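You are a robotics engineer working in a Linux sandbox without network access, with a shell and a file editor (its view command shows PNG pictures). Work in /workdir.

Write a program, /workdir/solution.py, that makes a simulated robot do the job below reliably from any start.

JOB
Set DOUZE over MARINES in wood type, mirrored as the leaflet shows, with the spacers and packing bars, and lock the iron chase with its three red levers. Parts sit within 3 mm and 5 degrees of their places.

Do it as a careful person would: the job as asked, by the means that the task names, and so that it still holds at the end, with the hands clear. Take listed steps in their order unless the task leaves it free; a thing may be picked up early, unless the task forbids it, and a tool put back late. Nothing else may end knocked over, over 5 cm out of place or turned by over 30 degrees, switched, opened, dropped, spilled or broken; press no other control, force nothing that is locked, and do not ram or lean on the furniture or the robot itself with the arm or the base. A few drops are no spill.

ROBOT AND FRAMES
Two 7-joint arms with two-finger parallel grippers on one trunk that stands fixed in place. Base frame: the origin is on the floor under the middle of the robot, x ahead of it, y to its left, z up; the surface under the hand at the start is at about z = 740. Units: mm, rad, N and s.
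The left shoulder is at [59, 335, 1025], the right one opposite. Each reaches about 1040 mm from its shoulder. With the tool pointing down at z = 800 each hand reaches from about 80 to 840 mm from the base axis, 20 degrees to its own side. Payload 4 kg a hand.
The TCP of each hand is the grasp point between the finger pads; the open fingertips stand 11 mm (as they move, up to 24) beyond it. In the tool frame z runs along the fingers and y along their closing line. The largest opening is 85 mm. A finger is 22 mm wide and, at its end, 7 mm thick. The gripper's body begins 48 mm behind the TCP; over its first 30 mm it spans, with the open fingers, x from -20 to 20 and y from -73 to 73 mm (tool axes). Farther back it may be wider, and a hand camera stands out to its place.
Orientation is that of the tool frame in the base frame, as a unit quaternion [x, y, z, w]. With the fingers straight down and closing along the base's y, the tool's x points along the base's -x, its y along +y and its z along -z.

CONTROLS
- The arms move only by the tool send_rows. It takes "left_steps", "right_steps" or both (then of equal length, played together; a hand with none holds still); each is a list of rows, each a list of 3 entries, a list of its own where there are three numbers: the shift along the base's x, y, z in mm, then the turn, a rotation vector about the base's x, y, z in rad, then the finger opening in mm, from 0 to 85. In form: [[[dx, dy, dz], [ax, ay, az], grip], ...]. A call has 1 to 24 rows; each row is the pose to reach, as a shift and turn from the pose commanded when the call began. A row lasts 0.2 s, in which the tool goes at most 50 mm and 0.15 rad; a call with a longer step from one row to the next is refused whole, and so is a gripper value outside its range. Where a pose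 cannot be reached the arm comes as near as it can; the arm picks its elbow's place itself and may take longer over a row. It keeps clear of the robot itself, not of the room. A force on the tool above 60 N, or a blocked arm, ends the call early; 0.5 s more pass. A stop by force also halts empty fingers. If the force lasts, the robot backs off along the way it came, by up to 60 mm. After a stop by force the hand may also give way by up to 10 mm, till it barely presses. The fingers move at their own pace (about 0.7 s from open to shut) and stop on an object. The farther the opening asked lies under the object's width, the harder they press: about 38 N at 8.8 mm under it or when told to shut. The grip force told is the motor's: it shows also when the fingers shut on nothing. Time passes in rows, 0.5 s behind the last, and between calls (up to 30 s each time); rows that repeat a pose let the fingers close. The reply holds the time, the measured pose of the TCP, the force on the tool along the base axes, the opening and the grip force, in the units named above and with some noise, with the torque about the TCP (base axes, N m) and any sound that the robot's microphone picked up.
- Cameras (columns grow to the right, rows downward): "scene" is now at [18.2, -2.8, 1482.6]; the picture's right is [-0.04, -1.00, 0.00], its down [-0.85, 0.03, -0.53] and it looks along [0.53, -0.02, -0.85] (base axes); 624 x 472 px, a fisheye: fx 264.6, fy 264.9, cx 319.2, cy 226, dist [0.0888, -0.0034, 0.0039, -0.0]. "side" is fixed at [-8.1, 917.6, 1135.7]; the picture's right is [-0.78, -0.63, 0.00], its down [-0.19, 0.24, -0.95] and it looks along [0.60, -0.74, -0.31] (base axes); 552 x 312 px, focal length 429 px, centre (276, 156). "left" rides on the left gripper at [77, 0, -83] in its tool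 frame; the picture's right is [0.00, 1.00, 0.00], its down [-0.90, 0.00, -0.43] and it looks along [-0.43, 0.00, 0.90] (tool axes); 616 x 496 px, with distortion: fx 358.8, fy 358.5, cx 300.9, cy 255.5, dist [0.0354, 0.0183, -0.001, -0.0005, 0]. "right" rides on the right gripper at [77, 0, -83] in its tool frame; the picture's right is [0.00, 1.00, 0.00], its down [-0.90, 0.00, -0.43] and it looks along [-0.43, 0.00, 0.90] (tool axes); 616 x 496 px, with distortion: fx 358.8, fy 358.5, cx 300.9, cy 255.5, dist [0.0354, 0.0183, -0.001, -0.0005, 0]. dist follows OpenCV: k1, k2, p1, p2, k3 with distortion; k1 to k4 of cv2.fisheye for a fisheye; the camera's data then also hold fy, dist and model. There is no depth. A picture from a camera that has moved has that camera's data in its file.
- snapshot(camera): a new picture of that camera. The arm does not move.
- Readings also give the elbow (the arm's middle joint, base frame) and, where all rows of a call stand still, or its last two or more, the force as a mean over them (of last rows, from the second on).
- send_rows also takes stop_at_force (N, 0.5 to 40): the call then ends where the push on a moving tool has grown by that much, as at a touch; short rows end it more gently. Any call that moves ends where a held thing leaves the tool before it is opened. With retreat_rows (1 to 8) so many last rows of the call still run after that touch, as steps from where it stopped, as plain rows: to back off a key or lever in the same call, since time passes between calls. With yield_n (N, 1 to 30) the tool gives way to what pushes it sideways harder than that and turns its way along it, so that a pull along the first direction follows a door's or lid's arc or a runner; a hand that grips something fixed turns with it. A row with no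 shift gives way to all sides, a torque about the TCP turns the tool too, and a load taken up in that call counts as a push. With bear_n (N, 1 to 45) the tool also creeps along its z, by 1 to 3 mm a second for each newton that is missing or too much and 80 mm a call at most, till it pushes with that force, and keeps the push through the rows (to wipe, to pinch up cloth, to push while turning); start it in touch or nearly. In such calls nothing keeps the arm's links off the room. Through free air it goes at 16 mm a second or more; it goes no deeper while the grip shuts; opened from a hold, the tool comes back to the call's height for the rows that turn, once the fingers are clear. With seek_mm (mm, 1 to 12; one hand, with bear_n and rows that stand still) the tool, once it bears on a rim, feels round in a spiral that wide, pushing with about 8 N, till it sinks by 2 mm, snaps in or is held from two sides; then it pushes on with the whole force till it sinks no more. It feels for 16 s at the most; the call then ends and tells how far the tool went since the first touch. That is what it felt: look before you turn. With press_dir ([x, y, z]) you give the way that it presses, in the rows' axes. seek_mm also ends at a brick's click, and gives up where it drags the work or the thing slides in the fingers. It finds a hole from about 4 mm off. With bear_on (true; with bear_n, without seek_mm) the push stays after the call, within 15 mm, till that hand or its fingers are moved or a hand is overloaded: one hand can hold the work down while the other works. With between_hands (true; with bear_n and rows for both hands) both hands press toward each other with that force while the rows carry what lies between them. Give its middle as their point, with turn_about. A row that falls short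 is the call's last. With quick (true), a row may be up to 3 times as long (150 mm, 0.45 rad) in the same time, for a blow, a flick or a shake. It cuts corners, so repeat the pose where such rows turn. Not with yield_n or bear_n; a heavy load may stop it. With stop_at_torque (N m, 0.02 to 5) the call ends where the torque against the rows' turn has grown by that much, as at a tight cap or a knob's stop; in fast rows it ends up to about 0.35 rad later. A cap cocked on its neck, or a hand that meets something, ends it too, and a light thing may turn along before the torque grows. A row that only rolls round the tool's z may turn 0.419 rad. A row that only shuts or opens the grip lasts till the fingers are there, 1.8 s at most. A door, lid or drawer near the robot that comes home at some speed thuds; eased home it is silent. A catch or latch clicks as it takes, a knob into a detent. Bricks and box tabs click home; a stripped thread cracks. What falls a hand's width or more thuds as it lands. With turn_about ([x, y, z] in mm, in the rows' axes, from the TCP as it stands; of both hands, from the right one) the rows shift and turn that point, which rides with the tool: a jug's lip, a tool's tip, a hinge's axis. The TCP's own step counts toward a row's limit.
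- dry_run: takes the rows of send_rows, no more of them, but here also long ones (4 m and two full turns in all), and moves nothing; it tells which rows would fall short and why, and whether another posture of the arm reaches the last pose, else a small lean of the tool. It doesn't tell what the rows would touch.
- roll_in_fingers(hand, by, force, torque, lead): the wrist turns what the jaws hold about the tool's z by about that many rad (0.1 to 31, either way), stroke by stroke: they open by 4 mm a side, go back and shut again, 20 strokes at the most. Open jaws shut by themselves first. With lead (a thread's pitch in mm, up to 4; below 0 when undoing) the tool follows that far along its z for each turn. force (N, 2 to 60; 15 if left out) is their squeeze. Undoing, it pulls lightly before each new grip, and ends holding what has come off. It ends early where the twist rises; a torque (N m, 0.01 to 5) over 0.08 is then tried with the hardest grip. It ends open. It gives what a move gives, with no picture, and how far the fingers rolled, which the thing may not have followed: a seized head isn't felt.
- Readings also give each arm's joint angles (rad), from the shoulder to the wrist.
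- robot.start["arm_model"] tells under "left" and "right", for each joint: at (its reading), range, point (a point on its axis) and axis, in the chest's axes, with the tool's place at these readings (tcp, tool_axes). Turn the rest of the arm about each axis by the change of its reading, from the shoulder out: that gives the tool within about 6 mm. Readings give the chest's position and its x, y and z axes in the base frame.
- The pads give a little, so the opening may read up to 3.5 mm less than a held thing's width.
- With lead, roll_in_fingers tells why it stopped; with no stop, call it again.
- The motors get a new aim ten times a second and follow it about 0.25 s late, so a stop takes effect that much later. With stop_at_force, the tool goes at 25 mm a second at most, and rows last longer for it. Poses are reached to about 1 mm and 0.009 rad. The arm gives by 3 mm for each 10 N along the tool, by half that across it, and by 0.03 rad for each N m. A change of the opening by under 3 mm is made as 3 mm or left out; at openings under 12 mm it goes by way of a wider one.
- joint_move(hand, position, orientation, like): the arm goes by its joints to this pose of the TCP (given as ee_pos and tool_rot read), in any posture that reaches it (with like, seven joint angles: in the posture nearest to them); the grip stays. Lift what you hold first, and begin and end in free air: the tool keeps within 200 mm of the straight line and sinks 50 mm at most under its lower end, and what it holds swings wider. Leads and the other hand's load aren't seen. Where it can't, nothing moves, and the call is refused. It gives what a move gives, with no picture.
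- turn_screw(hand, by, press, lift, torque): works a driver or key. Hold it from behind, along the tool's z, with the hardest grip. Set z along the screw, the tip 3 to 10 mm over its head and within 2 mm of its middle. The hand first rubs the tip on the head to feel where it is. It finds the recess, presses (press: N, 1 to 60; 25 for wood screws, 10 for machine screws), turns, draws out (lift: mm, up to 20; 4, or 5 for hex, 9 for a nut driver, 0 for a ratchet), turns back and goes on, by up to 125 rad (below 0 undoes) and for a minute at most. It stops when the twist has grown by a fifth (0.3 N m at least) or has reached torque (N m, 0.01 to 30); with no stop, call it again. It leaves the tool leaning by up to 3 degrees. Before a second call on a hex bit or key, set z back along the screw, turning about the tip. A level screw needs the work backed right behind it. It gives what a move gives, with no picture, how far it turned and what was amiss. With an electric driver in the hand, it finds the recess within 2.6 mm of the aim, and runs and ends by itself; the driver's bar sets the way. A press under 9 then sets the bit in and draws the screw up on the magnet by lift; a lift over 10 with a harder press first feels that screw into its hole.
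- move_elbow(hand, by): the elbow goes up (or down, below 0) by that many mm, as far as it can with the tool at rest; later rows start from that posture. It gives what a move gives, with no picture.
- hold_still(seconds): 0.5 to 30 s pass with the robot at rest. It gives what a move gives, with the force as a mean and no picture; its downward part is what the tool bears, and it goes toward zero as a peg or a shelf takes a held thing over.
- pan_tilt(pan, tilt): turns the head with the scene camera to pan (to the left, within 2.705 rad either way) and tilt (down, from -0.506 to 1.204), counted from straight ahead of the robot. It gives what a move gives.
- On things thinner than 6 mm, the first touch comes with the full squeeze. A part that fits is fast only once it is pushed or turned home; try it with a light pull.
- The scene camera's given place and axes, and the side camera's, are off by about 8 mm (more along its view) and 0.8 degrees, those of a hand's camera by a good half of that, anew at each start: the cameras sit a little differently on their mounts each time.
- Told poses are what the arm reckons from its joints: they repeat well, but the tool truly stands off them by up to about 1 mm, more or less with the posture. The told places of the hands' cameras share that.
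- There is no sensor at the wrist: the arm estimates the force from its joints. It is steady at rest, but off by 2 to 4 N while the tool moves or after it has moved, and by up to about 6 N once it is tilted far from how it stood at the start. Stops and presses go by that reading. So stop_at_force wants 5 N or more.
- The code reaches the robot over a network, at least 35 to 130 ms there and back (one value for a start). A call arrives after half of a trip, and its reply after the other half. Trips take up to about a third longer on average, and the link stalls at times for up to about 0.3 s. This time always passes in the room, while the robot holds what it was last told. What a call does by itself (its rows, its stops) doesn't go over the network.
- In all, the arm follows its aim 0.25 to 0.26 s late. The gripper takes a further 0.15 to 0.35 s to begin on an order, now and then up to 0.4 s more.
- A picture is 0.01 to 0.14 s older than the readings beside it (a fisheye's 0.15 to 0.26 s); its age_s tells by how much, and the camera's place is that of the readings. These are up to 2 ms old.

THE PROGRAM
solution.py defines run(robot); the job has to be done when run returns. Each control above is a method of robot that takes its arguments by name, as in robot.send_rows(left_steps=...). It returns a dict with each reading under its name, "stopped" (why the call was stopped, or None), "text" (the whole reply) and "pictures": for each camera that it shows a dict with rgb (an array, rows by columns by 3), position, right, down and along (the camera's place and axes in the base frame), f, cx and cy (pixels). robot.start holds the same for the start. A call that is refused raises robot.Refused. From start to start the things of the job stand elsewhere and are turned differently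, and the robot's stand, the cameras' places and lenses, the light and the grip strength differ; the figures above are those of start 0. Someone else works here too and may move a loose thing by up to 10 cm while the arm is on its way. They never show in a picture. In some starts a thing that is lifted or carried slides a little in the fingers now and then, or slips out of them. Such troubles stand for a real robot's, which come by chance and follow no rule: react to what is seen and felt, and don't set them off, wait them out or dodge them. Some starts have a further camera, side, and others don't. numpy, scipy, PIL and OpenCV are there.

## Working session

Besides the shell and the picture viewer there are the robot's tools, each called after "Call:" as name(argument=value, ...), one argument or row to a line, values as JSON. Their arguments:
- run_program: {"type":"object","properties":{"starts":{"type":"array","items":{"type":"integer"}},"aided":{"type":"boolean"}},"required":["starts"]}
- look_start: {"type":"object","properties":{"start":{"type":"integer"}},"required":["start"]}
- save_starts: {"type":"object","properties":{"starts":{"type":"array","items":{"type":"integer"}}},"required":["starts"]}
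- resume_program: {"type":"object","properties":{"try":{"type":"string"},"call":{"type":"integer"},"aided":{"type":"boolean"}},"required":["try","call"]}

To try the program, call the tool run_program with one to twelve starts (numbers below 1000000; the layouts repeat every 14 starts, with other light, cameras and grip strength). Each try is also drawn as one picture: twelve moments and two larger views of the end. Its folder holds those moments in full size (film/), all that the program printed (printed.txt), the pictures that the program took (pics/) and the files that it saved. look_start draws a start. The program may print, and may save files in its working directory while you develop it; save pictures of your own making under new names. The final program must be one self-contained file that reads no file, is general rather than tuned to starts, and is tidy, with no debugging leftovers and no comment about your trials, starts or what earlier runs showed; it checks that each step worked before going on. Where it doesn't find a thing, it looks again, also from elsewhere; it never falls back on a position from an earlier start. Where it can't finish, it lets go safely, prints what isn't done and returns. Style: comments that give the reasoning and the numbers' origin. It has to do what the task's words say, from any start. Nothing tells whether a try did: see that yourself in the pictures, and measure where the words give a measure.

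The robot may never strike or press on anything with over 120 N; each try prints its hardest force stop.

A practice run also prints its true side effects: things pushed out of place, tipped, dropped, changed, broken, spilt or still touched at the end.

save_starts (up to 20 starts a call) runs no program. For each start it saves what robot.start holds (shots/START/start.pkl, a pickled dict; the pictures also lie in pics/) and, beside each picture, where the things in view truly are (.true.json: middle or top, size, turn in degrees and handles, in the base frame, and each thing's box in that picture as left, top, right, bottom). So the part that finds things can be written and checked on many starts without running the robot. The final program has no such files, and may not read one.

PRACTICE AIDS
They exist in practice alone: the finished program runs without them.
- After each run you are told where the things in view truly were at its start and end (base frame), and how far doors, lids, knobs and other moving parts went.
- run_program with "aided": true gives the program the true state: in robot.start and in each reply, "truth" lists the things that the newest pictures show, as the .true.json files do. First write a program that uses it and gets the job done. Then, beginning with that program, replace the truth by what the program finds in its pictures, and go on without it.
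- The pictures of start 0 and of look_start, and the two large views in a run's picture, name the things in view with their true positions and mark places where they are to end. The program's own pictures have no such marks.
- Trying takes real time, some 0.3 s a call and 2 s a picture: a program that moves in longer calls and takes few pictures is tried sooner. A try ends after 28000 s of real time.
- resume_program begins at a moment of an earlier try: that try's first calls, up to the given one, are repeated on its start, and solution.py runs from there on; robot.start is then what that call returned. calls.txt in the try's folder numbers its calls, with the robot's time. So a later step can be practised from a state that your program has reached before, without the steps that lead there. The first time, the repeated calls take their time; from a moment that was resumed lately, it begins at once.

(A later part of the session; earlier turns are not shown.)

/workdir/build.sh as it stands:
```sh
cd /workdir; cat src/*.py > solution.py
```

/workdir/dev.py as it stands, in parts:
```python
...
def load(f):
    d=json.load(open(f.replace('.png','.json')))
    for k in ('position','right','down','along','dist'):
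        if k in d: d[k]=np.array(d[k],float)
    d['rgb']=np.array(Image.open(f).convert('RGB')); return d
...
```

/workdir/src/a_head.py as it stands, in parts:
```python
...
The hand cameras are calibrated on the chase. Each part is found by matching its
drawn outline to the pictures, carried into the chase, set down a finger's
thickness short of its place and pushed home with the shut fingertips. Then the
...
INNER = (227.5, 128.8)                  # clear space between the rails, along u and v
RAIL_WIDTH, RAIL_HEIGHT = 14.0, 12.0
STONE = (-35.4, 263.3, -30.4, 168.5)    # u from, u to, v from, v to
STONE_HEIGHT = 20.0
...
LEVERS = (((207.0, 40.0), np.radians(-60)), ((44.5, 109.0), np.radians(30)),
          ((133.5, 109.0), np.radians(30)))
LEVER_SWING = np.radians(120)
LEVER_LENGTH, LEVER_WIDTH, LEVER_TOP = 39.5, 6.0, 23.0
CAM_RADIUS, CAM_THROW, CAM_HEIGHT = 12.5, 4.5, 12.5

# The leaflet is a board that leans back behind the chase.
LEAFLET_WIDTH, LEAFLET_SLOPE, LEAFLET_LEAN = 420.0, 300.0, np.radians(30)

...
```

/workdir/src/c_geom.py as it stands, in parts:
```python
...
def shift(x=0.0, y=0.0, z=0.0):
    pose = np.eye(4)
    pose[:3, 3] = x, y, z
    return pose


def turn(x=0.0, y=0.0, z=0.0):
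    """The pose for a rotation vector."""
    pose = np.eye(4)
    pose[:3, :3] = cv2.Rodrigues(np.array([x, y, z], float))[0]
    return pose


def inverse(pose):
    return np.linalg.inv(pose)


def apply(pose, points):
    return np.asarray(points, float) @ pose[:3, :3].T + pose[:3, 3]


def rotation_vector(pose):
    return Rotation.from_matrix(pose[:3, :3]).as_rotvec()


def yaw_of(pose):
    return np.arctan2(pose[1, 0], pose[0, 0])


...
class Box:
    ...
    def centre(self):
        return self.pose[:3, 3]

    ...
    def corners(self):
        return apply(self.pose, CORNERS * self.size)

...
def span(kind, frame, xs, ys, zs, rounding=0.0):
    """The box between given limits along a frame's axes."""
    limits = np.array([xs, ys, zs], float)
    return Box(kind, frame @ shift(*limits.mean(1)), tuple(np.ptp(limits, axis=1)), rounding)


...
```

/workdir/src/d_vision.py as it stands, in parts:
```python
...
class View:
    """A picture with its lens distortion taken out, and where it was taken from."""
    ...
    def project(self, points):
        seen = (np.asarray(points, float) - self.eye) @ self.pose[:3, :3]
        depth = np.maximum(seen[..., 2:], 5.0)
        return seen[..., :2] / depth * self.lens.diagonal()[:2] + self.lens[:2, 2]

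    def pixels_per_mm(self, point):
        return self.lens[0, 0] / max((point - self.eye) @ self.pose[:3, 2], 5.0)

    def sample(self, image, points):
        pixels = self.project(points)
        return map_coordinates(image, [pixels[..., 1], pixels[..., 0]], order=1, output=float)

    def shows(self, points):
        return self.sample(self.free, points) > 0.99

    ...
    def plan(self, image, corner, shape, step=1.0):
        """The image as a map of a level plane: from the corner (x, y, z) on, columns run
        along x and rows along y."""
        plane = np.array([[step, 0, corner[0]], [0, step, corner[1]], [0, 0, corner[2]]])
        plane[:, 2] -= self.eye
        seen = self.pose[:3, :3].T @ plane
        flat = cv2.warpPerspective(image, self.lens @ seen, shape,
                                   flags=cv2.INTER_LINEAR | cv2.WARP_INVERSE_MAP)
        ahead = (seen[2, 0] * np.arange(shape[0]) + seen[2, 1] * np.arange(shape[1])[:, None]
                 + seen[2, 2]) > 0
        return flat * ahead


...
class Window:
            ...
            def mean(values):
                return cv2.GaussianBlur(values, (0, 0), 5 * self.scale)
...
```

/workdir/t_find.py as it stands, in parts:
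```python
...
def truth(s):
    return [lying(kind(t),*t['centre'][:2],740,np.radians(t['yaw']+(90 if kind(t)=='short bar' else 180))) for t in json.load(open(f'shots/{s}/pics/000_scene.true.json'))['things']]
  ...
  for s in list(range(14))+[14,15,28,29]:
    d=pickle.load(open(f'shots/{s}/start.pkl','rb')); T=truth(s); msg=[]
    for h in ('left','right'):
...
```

View /workdir/v/a.png

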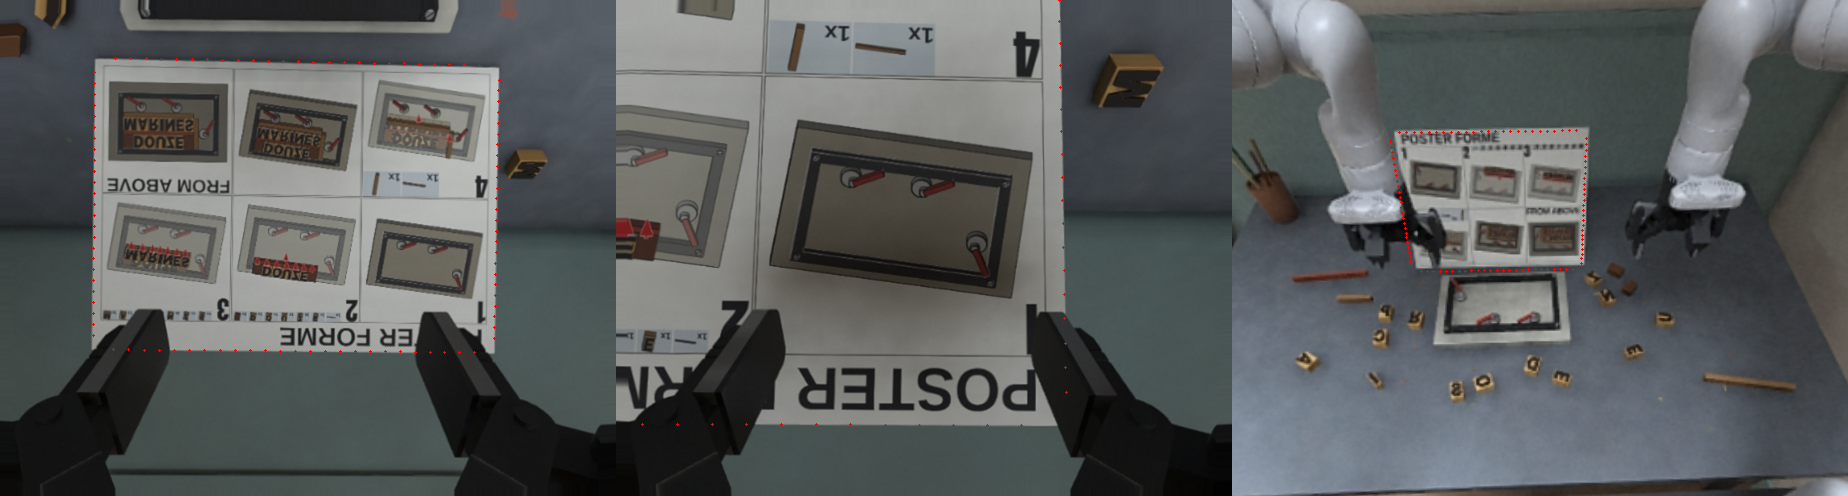

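```bash
cd /workdir && export OMP_NUM_THREADS=1 && sed -i 's/LEAFLET_WIDTH, LEAFLET_SLOPE, LEAFLET_LEAN = 420.0, 300.0/LEAFLET_WIDTH, LEAFLET_SLOPE, LEAFLET_LEAN = 426.0, 306.0/' src/a_head.py && cat > src/e_chase.py <<'E'

# -------------------------------------------------------- the chase and the room

def frame_round(us, vs, z, margin=0.0, count=12):
    """Points round a rectangle, set out by a margin, and the outward normal at each."""
    points, normals = [], []
    for axis, side in itertools.product((0, 1), (0, 1)):
        point, normal = np.full((count, 3), float(z)), np.zeros((count, 3))
        normal[:, axis] = 2 * side - 1
        point[:, axis] = (us, vs)[axis][side] + margin * normal[0, axis]
        point[:, 1 - axis] = np.interp(np.linspace(0.08, 0.92, count), (0, 1), (us, vs)[1 - axis])
        points.append(point)
        normals.append(normal)
    return np.vstack(points), np.vstack(normals)


def find_pattern(view, bright, dark, guess, spread):
    """The level pose, within a spread (x, y, yaw) of a guess, that lays the bright points
    on light and the dark points on dark. Also gives their correlation there."""
    points = np.vstack([bright, dark])
    signs = np.r_[np.ones(len(bright)) / len(bright), -np.ones(len(dark)) / len(dark)]
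    signs /= np.linalg.norm(signs)
    step = np.array([8.0, 8.0, 0.06])       # well within the width of a rail, also at its ends
    for _ in range(3):
        light = cv2.GaussianBlur(view.light, (0, 0), 0.4 * step[0] * view.pixels_per_mm(guess[:3, 3]))
        xs, ys, yaws = (np.arange(-s, s + d / 2, d) for s, d in zip(spread, step))
        moves = np.array(list(itertools.product(xs, ys, [0])))
        best, start = -1.0, guess
        for yaw in yaws:
            turned = start @ turn(z=yaw)
            seen = view.sample(light, apply(turned, points) + moves[:, None])
            scores = seen @ signs / (seen.std(1) + 0.1) / np.sqrt(len(points))
            if scores.max() > best:
                best, guess = scores.max(), shift(*moves[scores.argmax()]) @ turned
        spread, step = step, step / 3
    return guess, best


class Chase:
    """Where the chase lies and how far its levers are turned."""

    def __init__(self, pose):
        self.pose = pose
        self.turned = [0.0] * len(LEVERS)

    @classmethod
    def find(cls, view, guess, spread):
        """The dark iron frame on the pale stone, and a score for it."""
        inner = (0, INNER[0]), (0, INNER[1])
        bright = [frame_round(*inner, 0, -10)[0], frame_round(STONE[:2], STONE[2:], 0, -8)[0]]
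        dark = [frame_round(*inner, RAIL_HEIGHT, RAIL_WIDTH / 2)[0],
                frame_round(STONE[:2], STONE[2:], -STONE_HEIGHT, 25, 6)[0]]
        pose, score = find_pattern(view, np.vstack(bright), np.vstack(dark), guess, spread)
        return cls(pose), score

    @property
    def middle(self):
        return apply(self.pose, [INNER[0] / 2, INNER[1] / 2, 0])

    def lever_frame(self, index, turned):
        """On the stone at the pivot, with x along the lever."""
        pivot, direction = LEVERS[index]
        return self.pose @ shift(*pivot) @ turn(z=direction + turned)

    def lever(self, index, turned):
        return span("lever", self.lever_frame(index, turned), (0, LEVER_LENGTH),
                    (-LEVER_WIDTH / 2, LEVER_WIDTH / 2), (LEVER_TOP - 8, LEVER_TOP))

    def cam(self, index, turned):
        """The round cam, whose lobe leads the lever by a third of a turn, and its post."""
        frame = self.lever_frame(index, turned)
        lobe = frame @ turn(z=LEVER_SWING) @ shift(CAM_THROW)
        return [span("cam", lobe, *[(-CAM_RADIUS, CAM_RADIUS)] * 2, (0, CAM_HEIGHT), CAM_RADIUS),
                span("post", frame, *[(-POST_RADIUS, POST_RADIUS)] * 2, (0, LEVER_TOP), POST_RADIUS)]

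    def stone(self):
        return span("stone", self.pose, STONE[:2], STONE[2:], (-STONE_HEIGHT, 0))

    def rails(self):
        (u, v), w = INNER, RAIL_WIDTH
        return [span("rail", self.pose, us, vs, (0, RAIL_HEIGHT)) for us, vs in (
            ((-w, u + w), (-w, 0)), ((-w, u + w), (v, v + w)), ((-w, 0), (0, v)), ((u, u + w), (0, v)))]

    def ironwork(self):
        return self.rails() + [box for index, turned in enumerate(self.turned)
                               for box in (self.lever(index, turned), *self.cam(index, turned))]


def find_leaflet(view, chase):
    """The white board behind the chase, as a box that takes in its prop, and a score."""
    def on_board(margin):
        points = frame_round((0, LEAFLET_SLOPE), (-LEAFLET_WIDTH / 2, LEAFLET_WIDTH / 2), 0, margin)[0]
        return apply(slope, points)
    slope = turn(y=LEAFLET_LEAN - np.pi / 2)
    guess = shift(*chase.middle + [230, 0, -STONE_HEIGHT])
    foot, score = find_pattern(view, on_board(-7), on_board(12), guess, (150, 350, 0.45))
    # The scene camera places it within about 20 mm.
    return span("leaflet", foot @ slope, (0, LEAFLET_SLOPE + 10),
                (-LEAFLET_WIDTH / 2 - 10, LEAFLET_WIDTH / 2 + 10), (-120, 10)), score


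def chase_edges():
    """Points on the top edges of stone and rails, the normals that point off their solid,
    and whether the picture gets lighter (1) or darker (-1) that way."""
    inner = (0, INNER[0]), (0, INNER[1])
    outer = [(low - RAIL_WIDTH, high + RAIL_WIDTH) for low, high in inner]
    points, normals = zip(frame_round(STONE[:2], STONE[2:], 0, count=20),
                          frame_round(*outer, RAIL_HEIGHT, count=20),
                          frame_round(*inner, RAIL_HEIGHT, count=20))
    return (np.vstack(points), np.vstack([normals[0], normals[1], -normals[2]]),
            np.repeat([-1, 1, 1], len(points[0])))


def calibrate(views, chase_pose):
    """The camera's true seat on its hand and the chase's pose, from views all round it.

    Only edges that are seen against what lies behind them are used, as they are sharp
    whatever the light. Also gives the median misfit in pixels."""
    points, normals, lighter = chase_edges()
    greys = [cv2.GaussianBlur(view.rgb.mean(2), (0, 0), 0.7) for view in views]

    def unpack(values):
        mount = shift(*values[:3]) @ turn(*values[3:6] / 500)
        for view in views:
            view.pose = view.told @ mount
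        return mount, chase_pose @ shift(*values[6:8]) @ turn(z=values[8] / 500)

    def edges_in(view, grey, pose, reach):
        spots, outward = apply(pose, points), normals @ pose[:3, :3].T
        offsets = np.arange(-reach, reach + 0.1, 0.2)
        lines = spots[:, None] + offsets[:, None] * outward[:, None]
        along = np.cross(outward, [0, 0, 1.0])[:, None]
        slope = np.gradient(sum(view.sample(grey, lines + k * along) for k in (-1.5, 0, 1.5)), axis=1)
        slope *= lighter[:, None] / 3 / 0.2
        peak = slope.argmax(1)
        good = (((view.eye - spots) * outward).sum(1) < 0) & view.shows(lines).all(1)
        good &= (slope.max(1) > 4) & (peak > 0) & (peak < len(offsets) - 1)
        seen = lines[good, peak[good]]
        pixels = view.project(seen)
        tangent = view.project(seen + along[good, 0]) - pixels
        return good, pixels, tangent[:, ::-1] * [1, -1] / np.linalg.norm(tangent, axis=1)[:, None]

    def misfit(values, edges):
        spots = apply(unpack(values)[1], points)
        return np.concatenate([((view.project(spots[good]) - pixels) * across).sum(1)
                               for view, (good, pixels, across) in zip(views, edges)] + [values / 10])

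    values = np.zeros(9)
    for reach in (11, 7, 4, 2.5, 2.5):
        pose = unpack(values)[1]
        edges = [edges_in(view, grey, pose, reach) for view, grey in zip(views, greys)]
        fit = least_squares(misfit, values, args=(edges,), loss="cauchy", f_scale=reach / 4)
        values = fit.x
    enough = len(fit.fun) > 50 * len(views)
    return (*unpack(values), np.median(np.abs(fit.fun)) if enough else np.inf)
E
sed -i 's/^CAM_RADIUS, CAM_THROW, CAM_HEIGHT = 12.5, 4.5, 12.5/CAM_RADIUS, CAM_THROW, CAM_HEIGHT, POST_RADIUS = 12.5, 4.5, 12.5, 5.5/' src/a_head.py && sh build.sh && cat > t_scene.py <<'E'
from t_find import *
ims=[]
for s in list(range(14)):
    d=pickle.load(open(f'shots/{s}/start.pkl','rb')); v=View(d['pictures']['scene']); t0=time.time()
    ch,sc=Chase.find(v,shift(680,-100,760)@turn(z=np.pi/2),(200,300,.6)); lf,s2=find_leaflet(v,ch)
    foot=apply(lf.pose,[-158,0,55])
    print(s,round(time.time()-t0,1),ch.pose[:2,3].round(),round(np.degrees(yaw_of(ch.pose))),round(sc,2),'leaf',foot.round(),round(np.degrees(yaw_of(lf.pose))),round(s2,2))
    im=v.rgb.astype('u1').copy()
    for b in ch.rails()+[lf]: cv2.polylines(im,[np.int32(v.project(b.corners())[[1,3,7,5]])],True,(0,255,0),1)
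    o=v.plan(np.float32(im),[100,-1000,740],(400,666),3)[...] if 0 else np.dstack([v.plan(np.float32(im[...,k]),[100,-1000,740],(400,666),3) for k in range(3)])
    o=np.ascontiguousarray(np.clip(o*130/o[100:200,200:400].mean()*.8,0,255).astype('u1').transpose(1,0,2)[::-1,::-1])
    ims.append(o)
Image.fromarray(np.vstack([np.hstack(ims[i:i+3]) for i in (0,3,6,9)])).save('v/a.png')
import glob
for h,n in (('left',13),('right',12)):
    fs=sorted(glob.glob(f'runs/004_start0/pics/*_{h}.png'))[1:n]
    V=[]
    for f in fs:
        P=load(f); v=View(P); V.append(View(P,tool=v.told@inverse(shift(77,0,-83)@np.array([[0,-.902,-.431,0],[1,0,0,0],[0,-.431,.902,0],[0,0,0,1]]))))
    t0=time.time(); ch,sc=Chase.find(V[0],shift(670,-60,760)@turn(z=1.55),(40,40,.12))
    for sub in (V,V[::2],V[1::2]):
        m,p,e=calibrate(sub,ch.pose); print(h,round(sc,2),m[:3,3].round(2),rotation_vector(m).round(4),p[:3,3].round(2),np.degrees(yaw_of(p)).round(2),e.round(2),round(time.time()-t0,1))
E
python3 t_scene.py
```

```text
0 1.3 [669. -53.] 90 0.68 leaf [748.  70. 740.] -1 0.57Traceback (most recent call last):
  File "/workdir/t_scene.py", line 10, in <module>
    o=v.plan(np.float32(im),[100,-1000,740],(400,666),3)[...] if 0 else np.dstack([v.plan(np.float32(im[...,k]),[100,-1000,740],(400,666),3) for k in range(3)])
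                                                                                   ~~~~~~^^^^^^^^^^^^^^^^^^^^^^^^^^^^^^^^^^^^^^^^^^^^^^^^^^^
  File "/workdir/solution.py", line 317, in plan
    plane[:, 2] -= self.eye
numpy._core._exceptions._UFuncOutputCastingError: Cannot cast ufunc 'subtract' output from dtype('float64') to dtype('int64') with casting rule 'same_kind'
```

View /workdir/v/a.png

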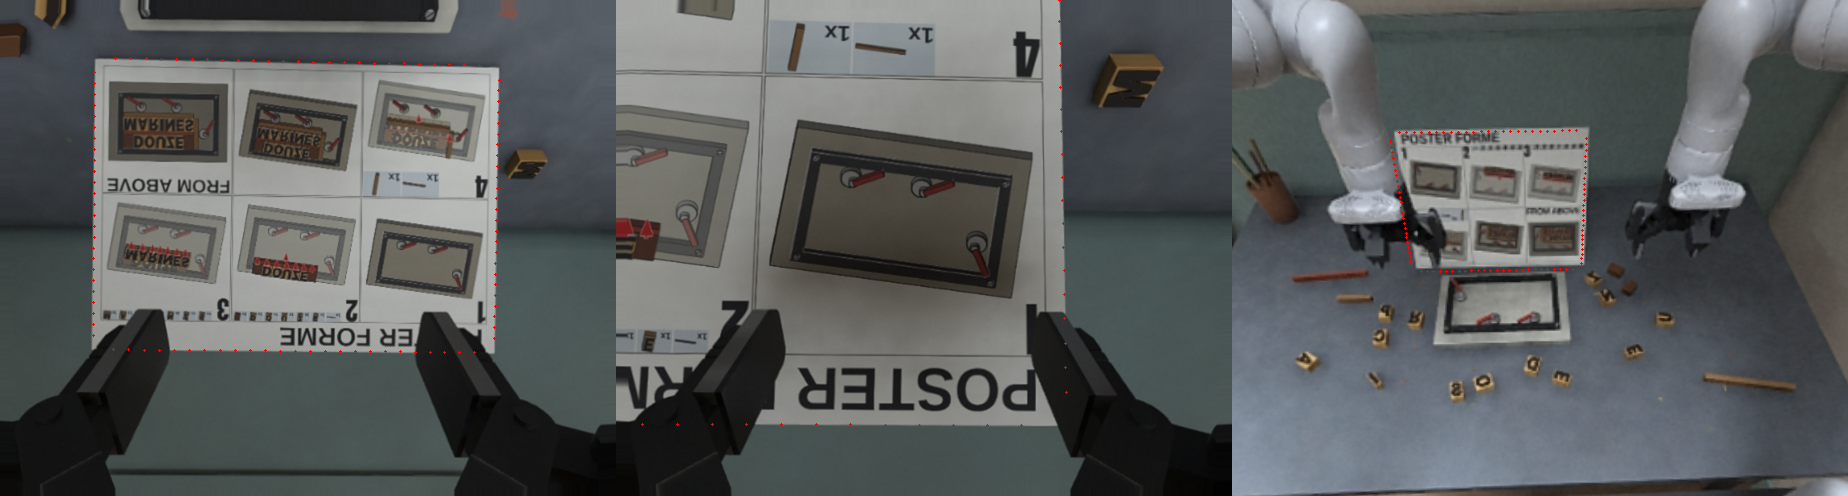

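```bash
cd /workdir && export OMP_NUM_THREADS=1 && sed -i 's/\[0, step, corner\[1\]\], \[0, 0, corner\[2\]\]\])/[0, step, corner[1]], [0, 0, corner[2]]], float)/' src/d_vision.py && sh build.sh && python3 t_scene.py
```

```text
0 1.4 [669. -53.] 90 0.68 leaf [748.  70. 740.] -1 0.57
1 1.2 [756. -33.] 89 0.65 leaf [909.  37. 740.] -2 0.75
2 1.3 [ 716. -140.] 91 0.66 leaf [840.  34. 740.] -6 0.47
3 1.2 [ 660. -133.] 90 0.43 leaf [813. -53. 740.] -7 0.47
4 1.2 [ 637. -129.] 90 0.68 leaf [945.  -8. 740.] 1 0.43
5 1.3 [ 676. -141.] 90 0.65 leaf [ 809. -111.  740.] 1 0.52
6 1.2 [649. -92.] 89 0.68 leaf [817.  78. 740.] 0 0.73
7 1.2 [ 668. -139.] 91 0.67 leaf [816. -56. 740.] -3 0.61
8 1.2 [ 762. -193.] 91 0.6 leaf [923.  19. 740.] 1 0.52
9 1.2 [758. -51.] 90 0.66 leaf [928.  25. 740.] -1 0.49
10 1.2 [ 698. -140.] 89 0.68 leaf [846. -46. 740.] 2 0.58
11 1.3 [722. -79.] 91 0.63 leaf [861. 116. 740.] 3 0.71
12 1.2 [ 659. -143.] 90 0.64 leaf [822. -58. 740.] -3 0.65
13 1.3 [720. -92.] 91 0.58 leaf [865.  38. 740.] 9 0.49
left 0.62 [ 2.38  3.05 -4.51] [-0.0027  0.0043 -0.0131] [654.02 -43.71 760.  ] 90.19 0.36 0.4
left 0.62 [ 2.44  3.4  -4.53] [-0.0016  0.0042 -0.0119] [653.88 -43.72 760.  ] 90.12 0.39 0.6
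left 0.62 [ 2.34  2.96 -4.46] [-0.0031  0.0041 -0.0118] [653.9  -43.79 760.  ] 90.11 0.34 0.8
right 0.66 [ 5.05 -1.66  1.59] [0.0009 0.0048 0.0046] [654.39 -44.56 760.  ] 90.08 0.37 0.3
right 0.66 [ 5.19 -1.49  1.53] [0.0016 0.0043 0.0055] [654.35 -44.55 760.  ] 90.05 0.36 0.5
right 0.66 [ 5.01 -1.76  1.78] [0.0001 0.0047 0.0057] [654.24 -44.61 760.  ] 89.99 0.37 0.7
```

View /workdir/v/a.png

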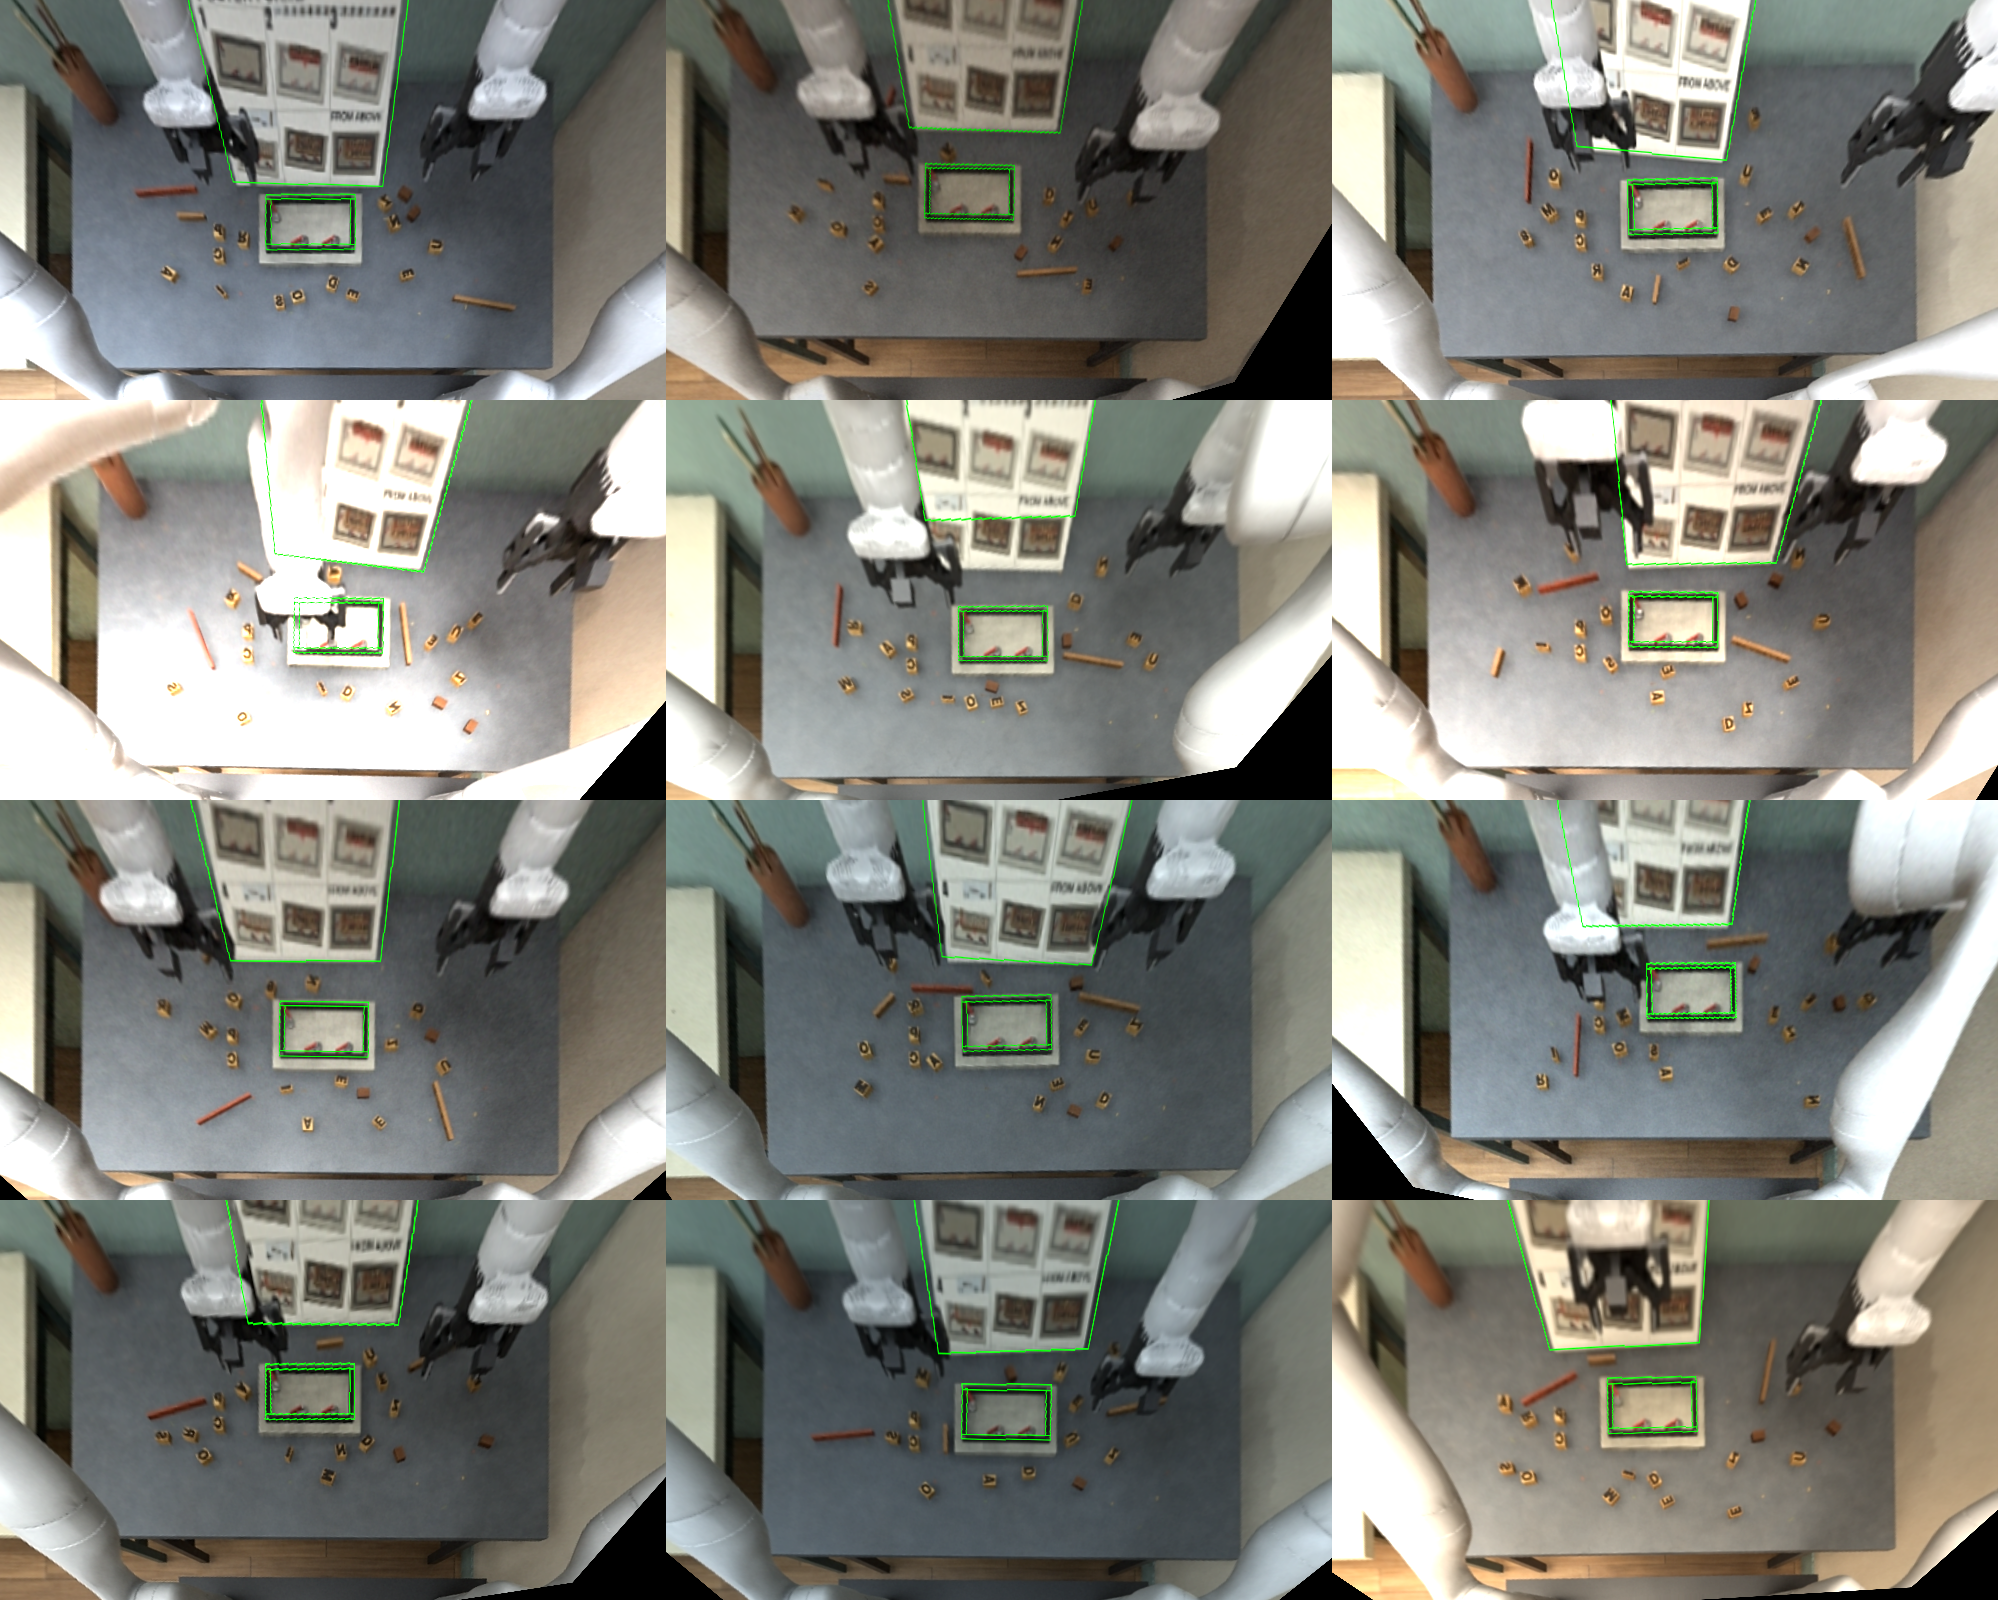

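```bash
cd /workdir && export OMP_NUM_THREADS=1
cat > t_dist.py <<'E'
from t_find import *
R=[]
for s in range(14):
    d=pickle.load(open(f'shots/{s}/start.pkl','rb')); v=View(d['pictures']['scene'])
    ch,sc=Chase.find(v,shift(680,-100,760)@turn(z=np.pi/2),(200,300,.6))
    R+=[t.centre[:2]-ch.middle[:2] for t in truth(s)]
R=np.array(R); print(R.min(0),R.max(0))
H=np.histogram2d(R[:,0],R[:,1],[np.arange(-350,400,50),np.arange(-700,651,50)])[0].astype(int)
for r,x in zip(H[::-1,::-1],np.arange(-350,350,50)[::-1]): print(f'{x:5d}',' '.join(str(k) if k else '.' for k in r))
E
python3 t_dist.py
```

```text
[-310.86688041 -542.32822551] [264.10641321 506.15653095]
  300 . . . . . . . . . . . . . . . . . . . . . . . . . . .
  250 . . . . . . 2 . . . . . . . . . . 1 . . . . . . . . .
  200 . . . . . . . 1 2 . . . . . . . . . . 2 . . . . . . .
  150 . . . . . . 2 3 . . . . 2 . 2 . . . . . 1 1 . . . . .
  100 . . . . 1 1 2 1 1 3 1 2 1 1 . . 2 4 . 1 . . . . . . .
   50 . . . 3 3 1 1 4 2 . . . . . . . 1 3 2 . 1 1 . . . . .
    0 . . . . 2 1 1 . 3 1 . . . . . . 1 3 2 1 . 2 2 1 . . .
  -50 . . . . 1 4 2 . 1 . . . . . . . . 4 2 1 4 2 1 1 . . .
 -100 . . . 3 2 2 1 . 1 2 . . . . . . . 2 2 3 2 1 1 1 . . .
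 -150 . . 1 1 3 2 1 2 . 1 . . 1 . 1 . 2 1 3 . 1 1 . 1 . . .
 -200 . . . 1 3 . 2 1 2 1 3 4 5 2 4 3 2 2 2 1 1 1 1 . . . .
 -250 . . . . . . 1 1 1 . 2 1 3 3 1 1 3 . 1 1 . . . . . . .
 -300 . . . . 1 . . 2 . . 1 . 1 . 1 . 1 1 . . 1 1 . . . . .
 -350 . . . . . . . . . . . . . . . . 2 1 . . 1 . . . . . .
```

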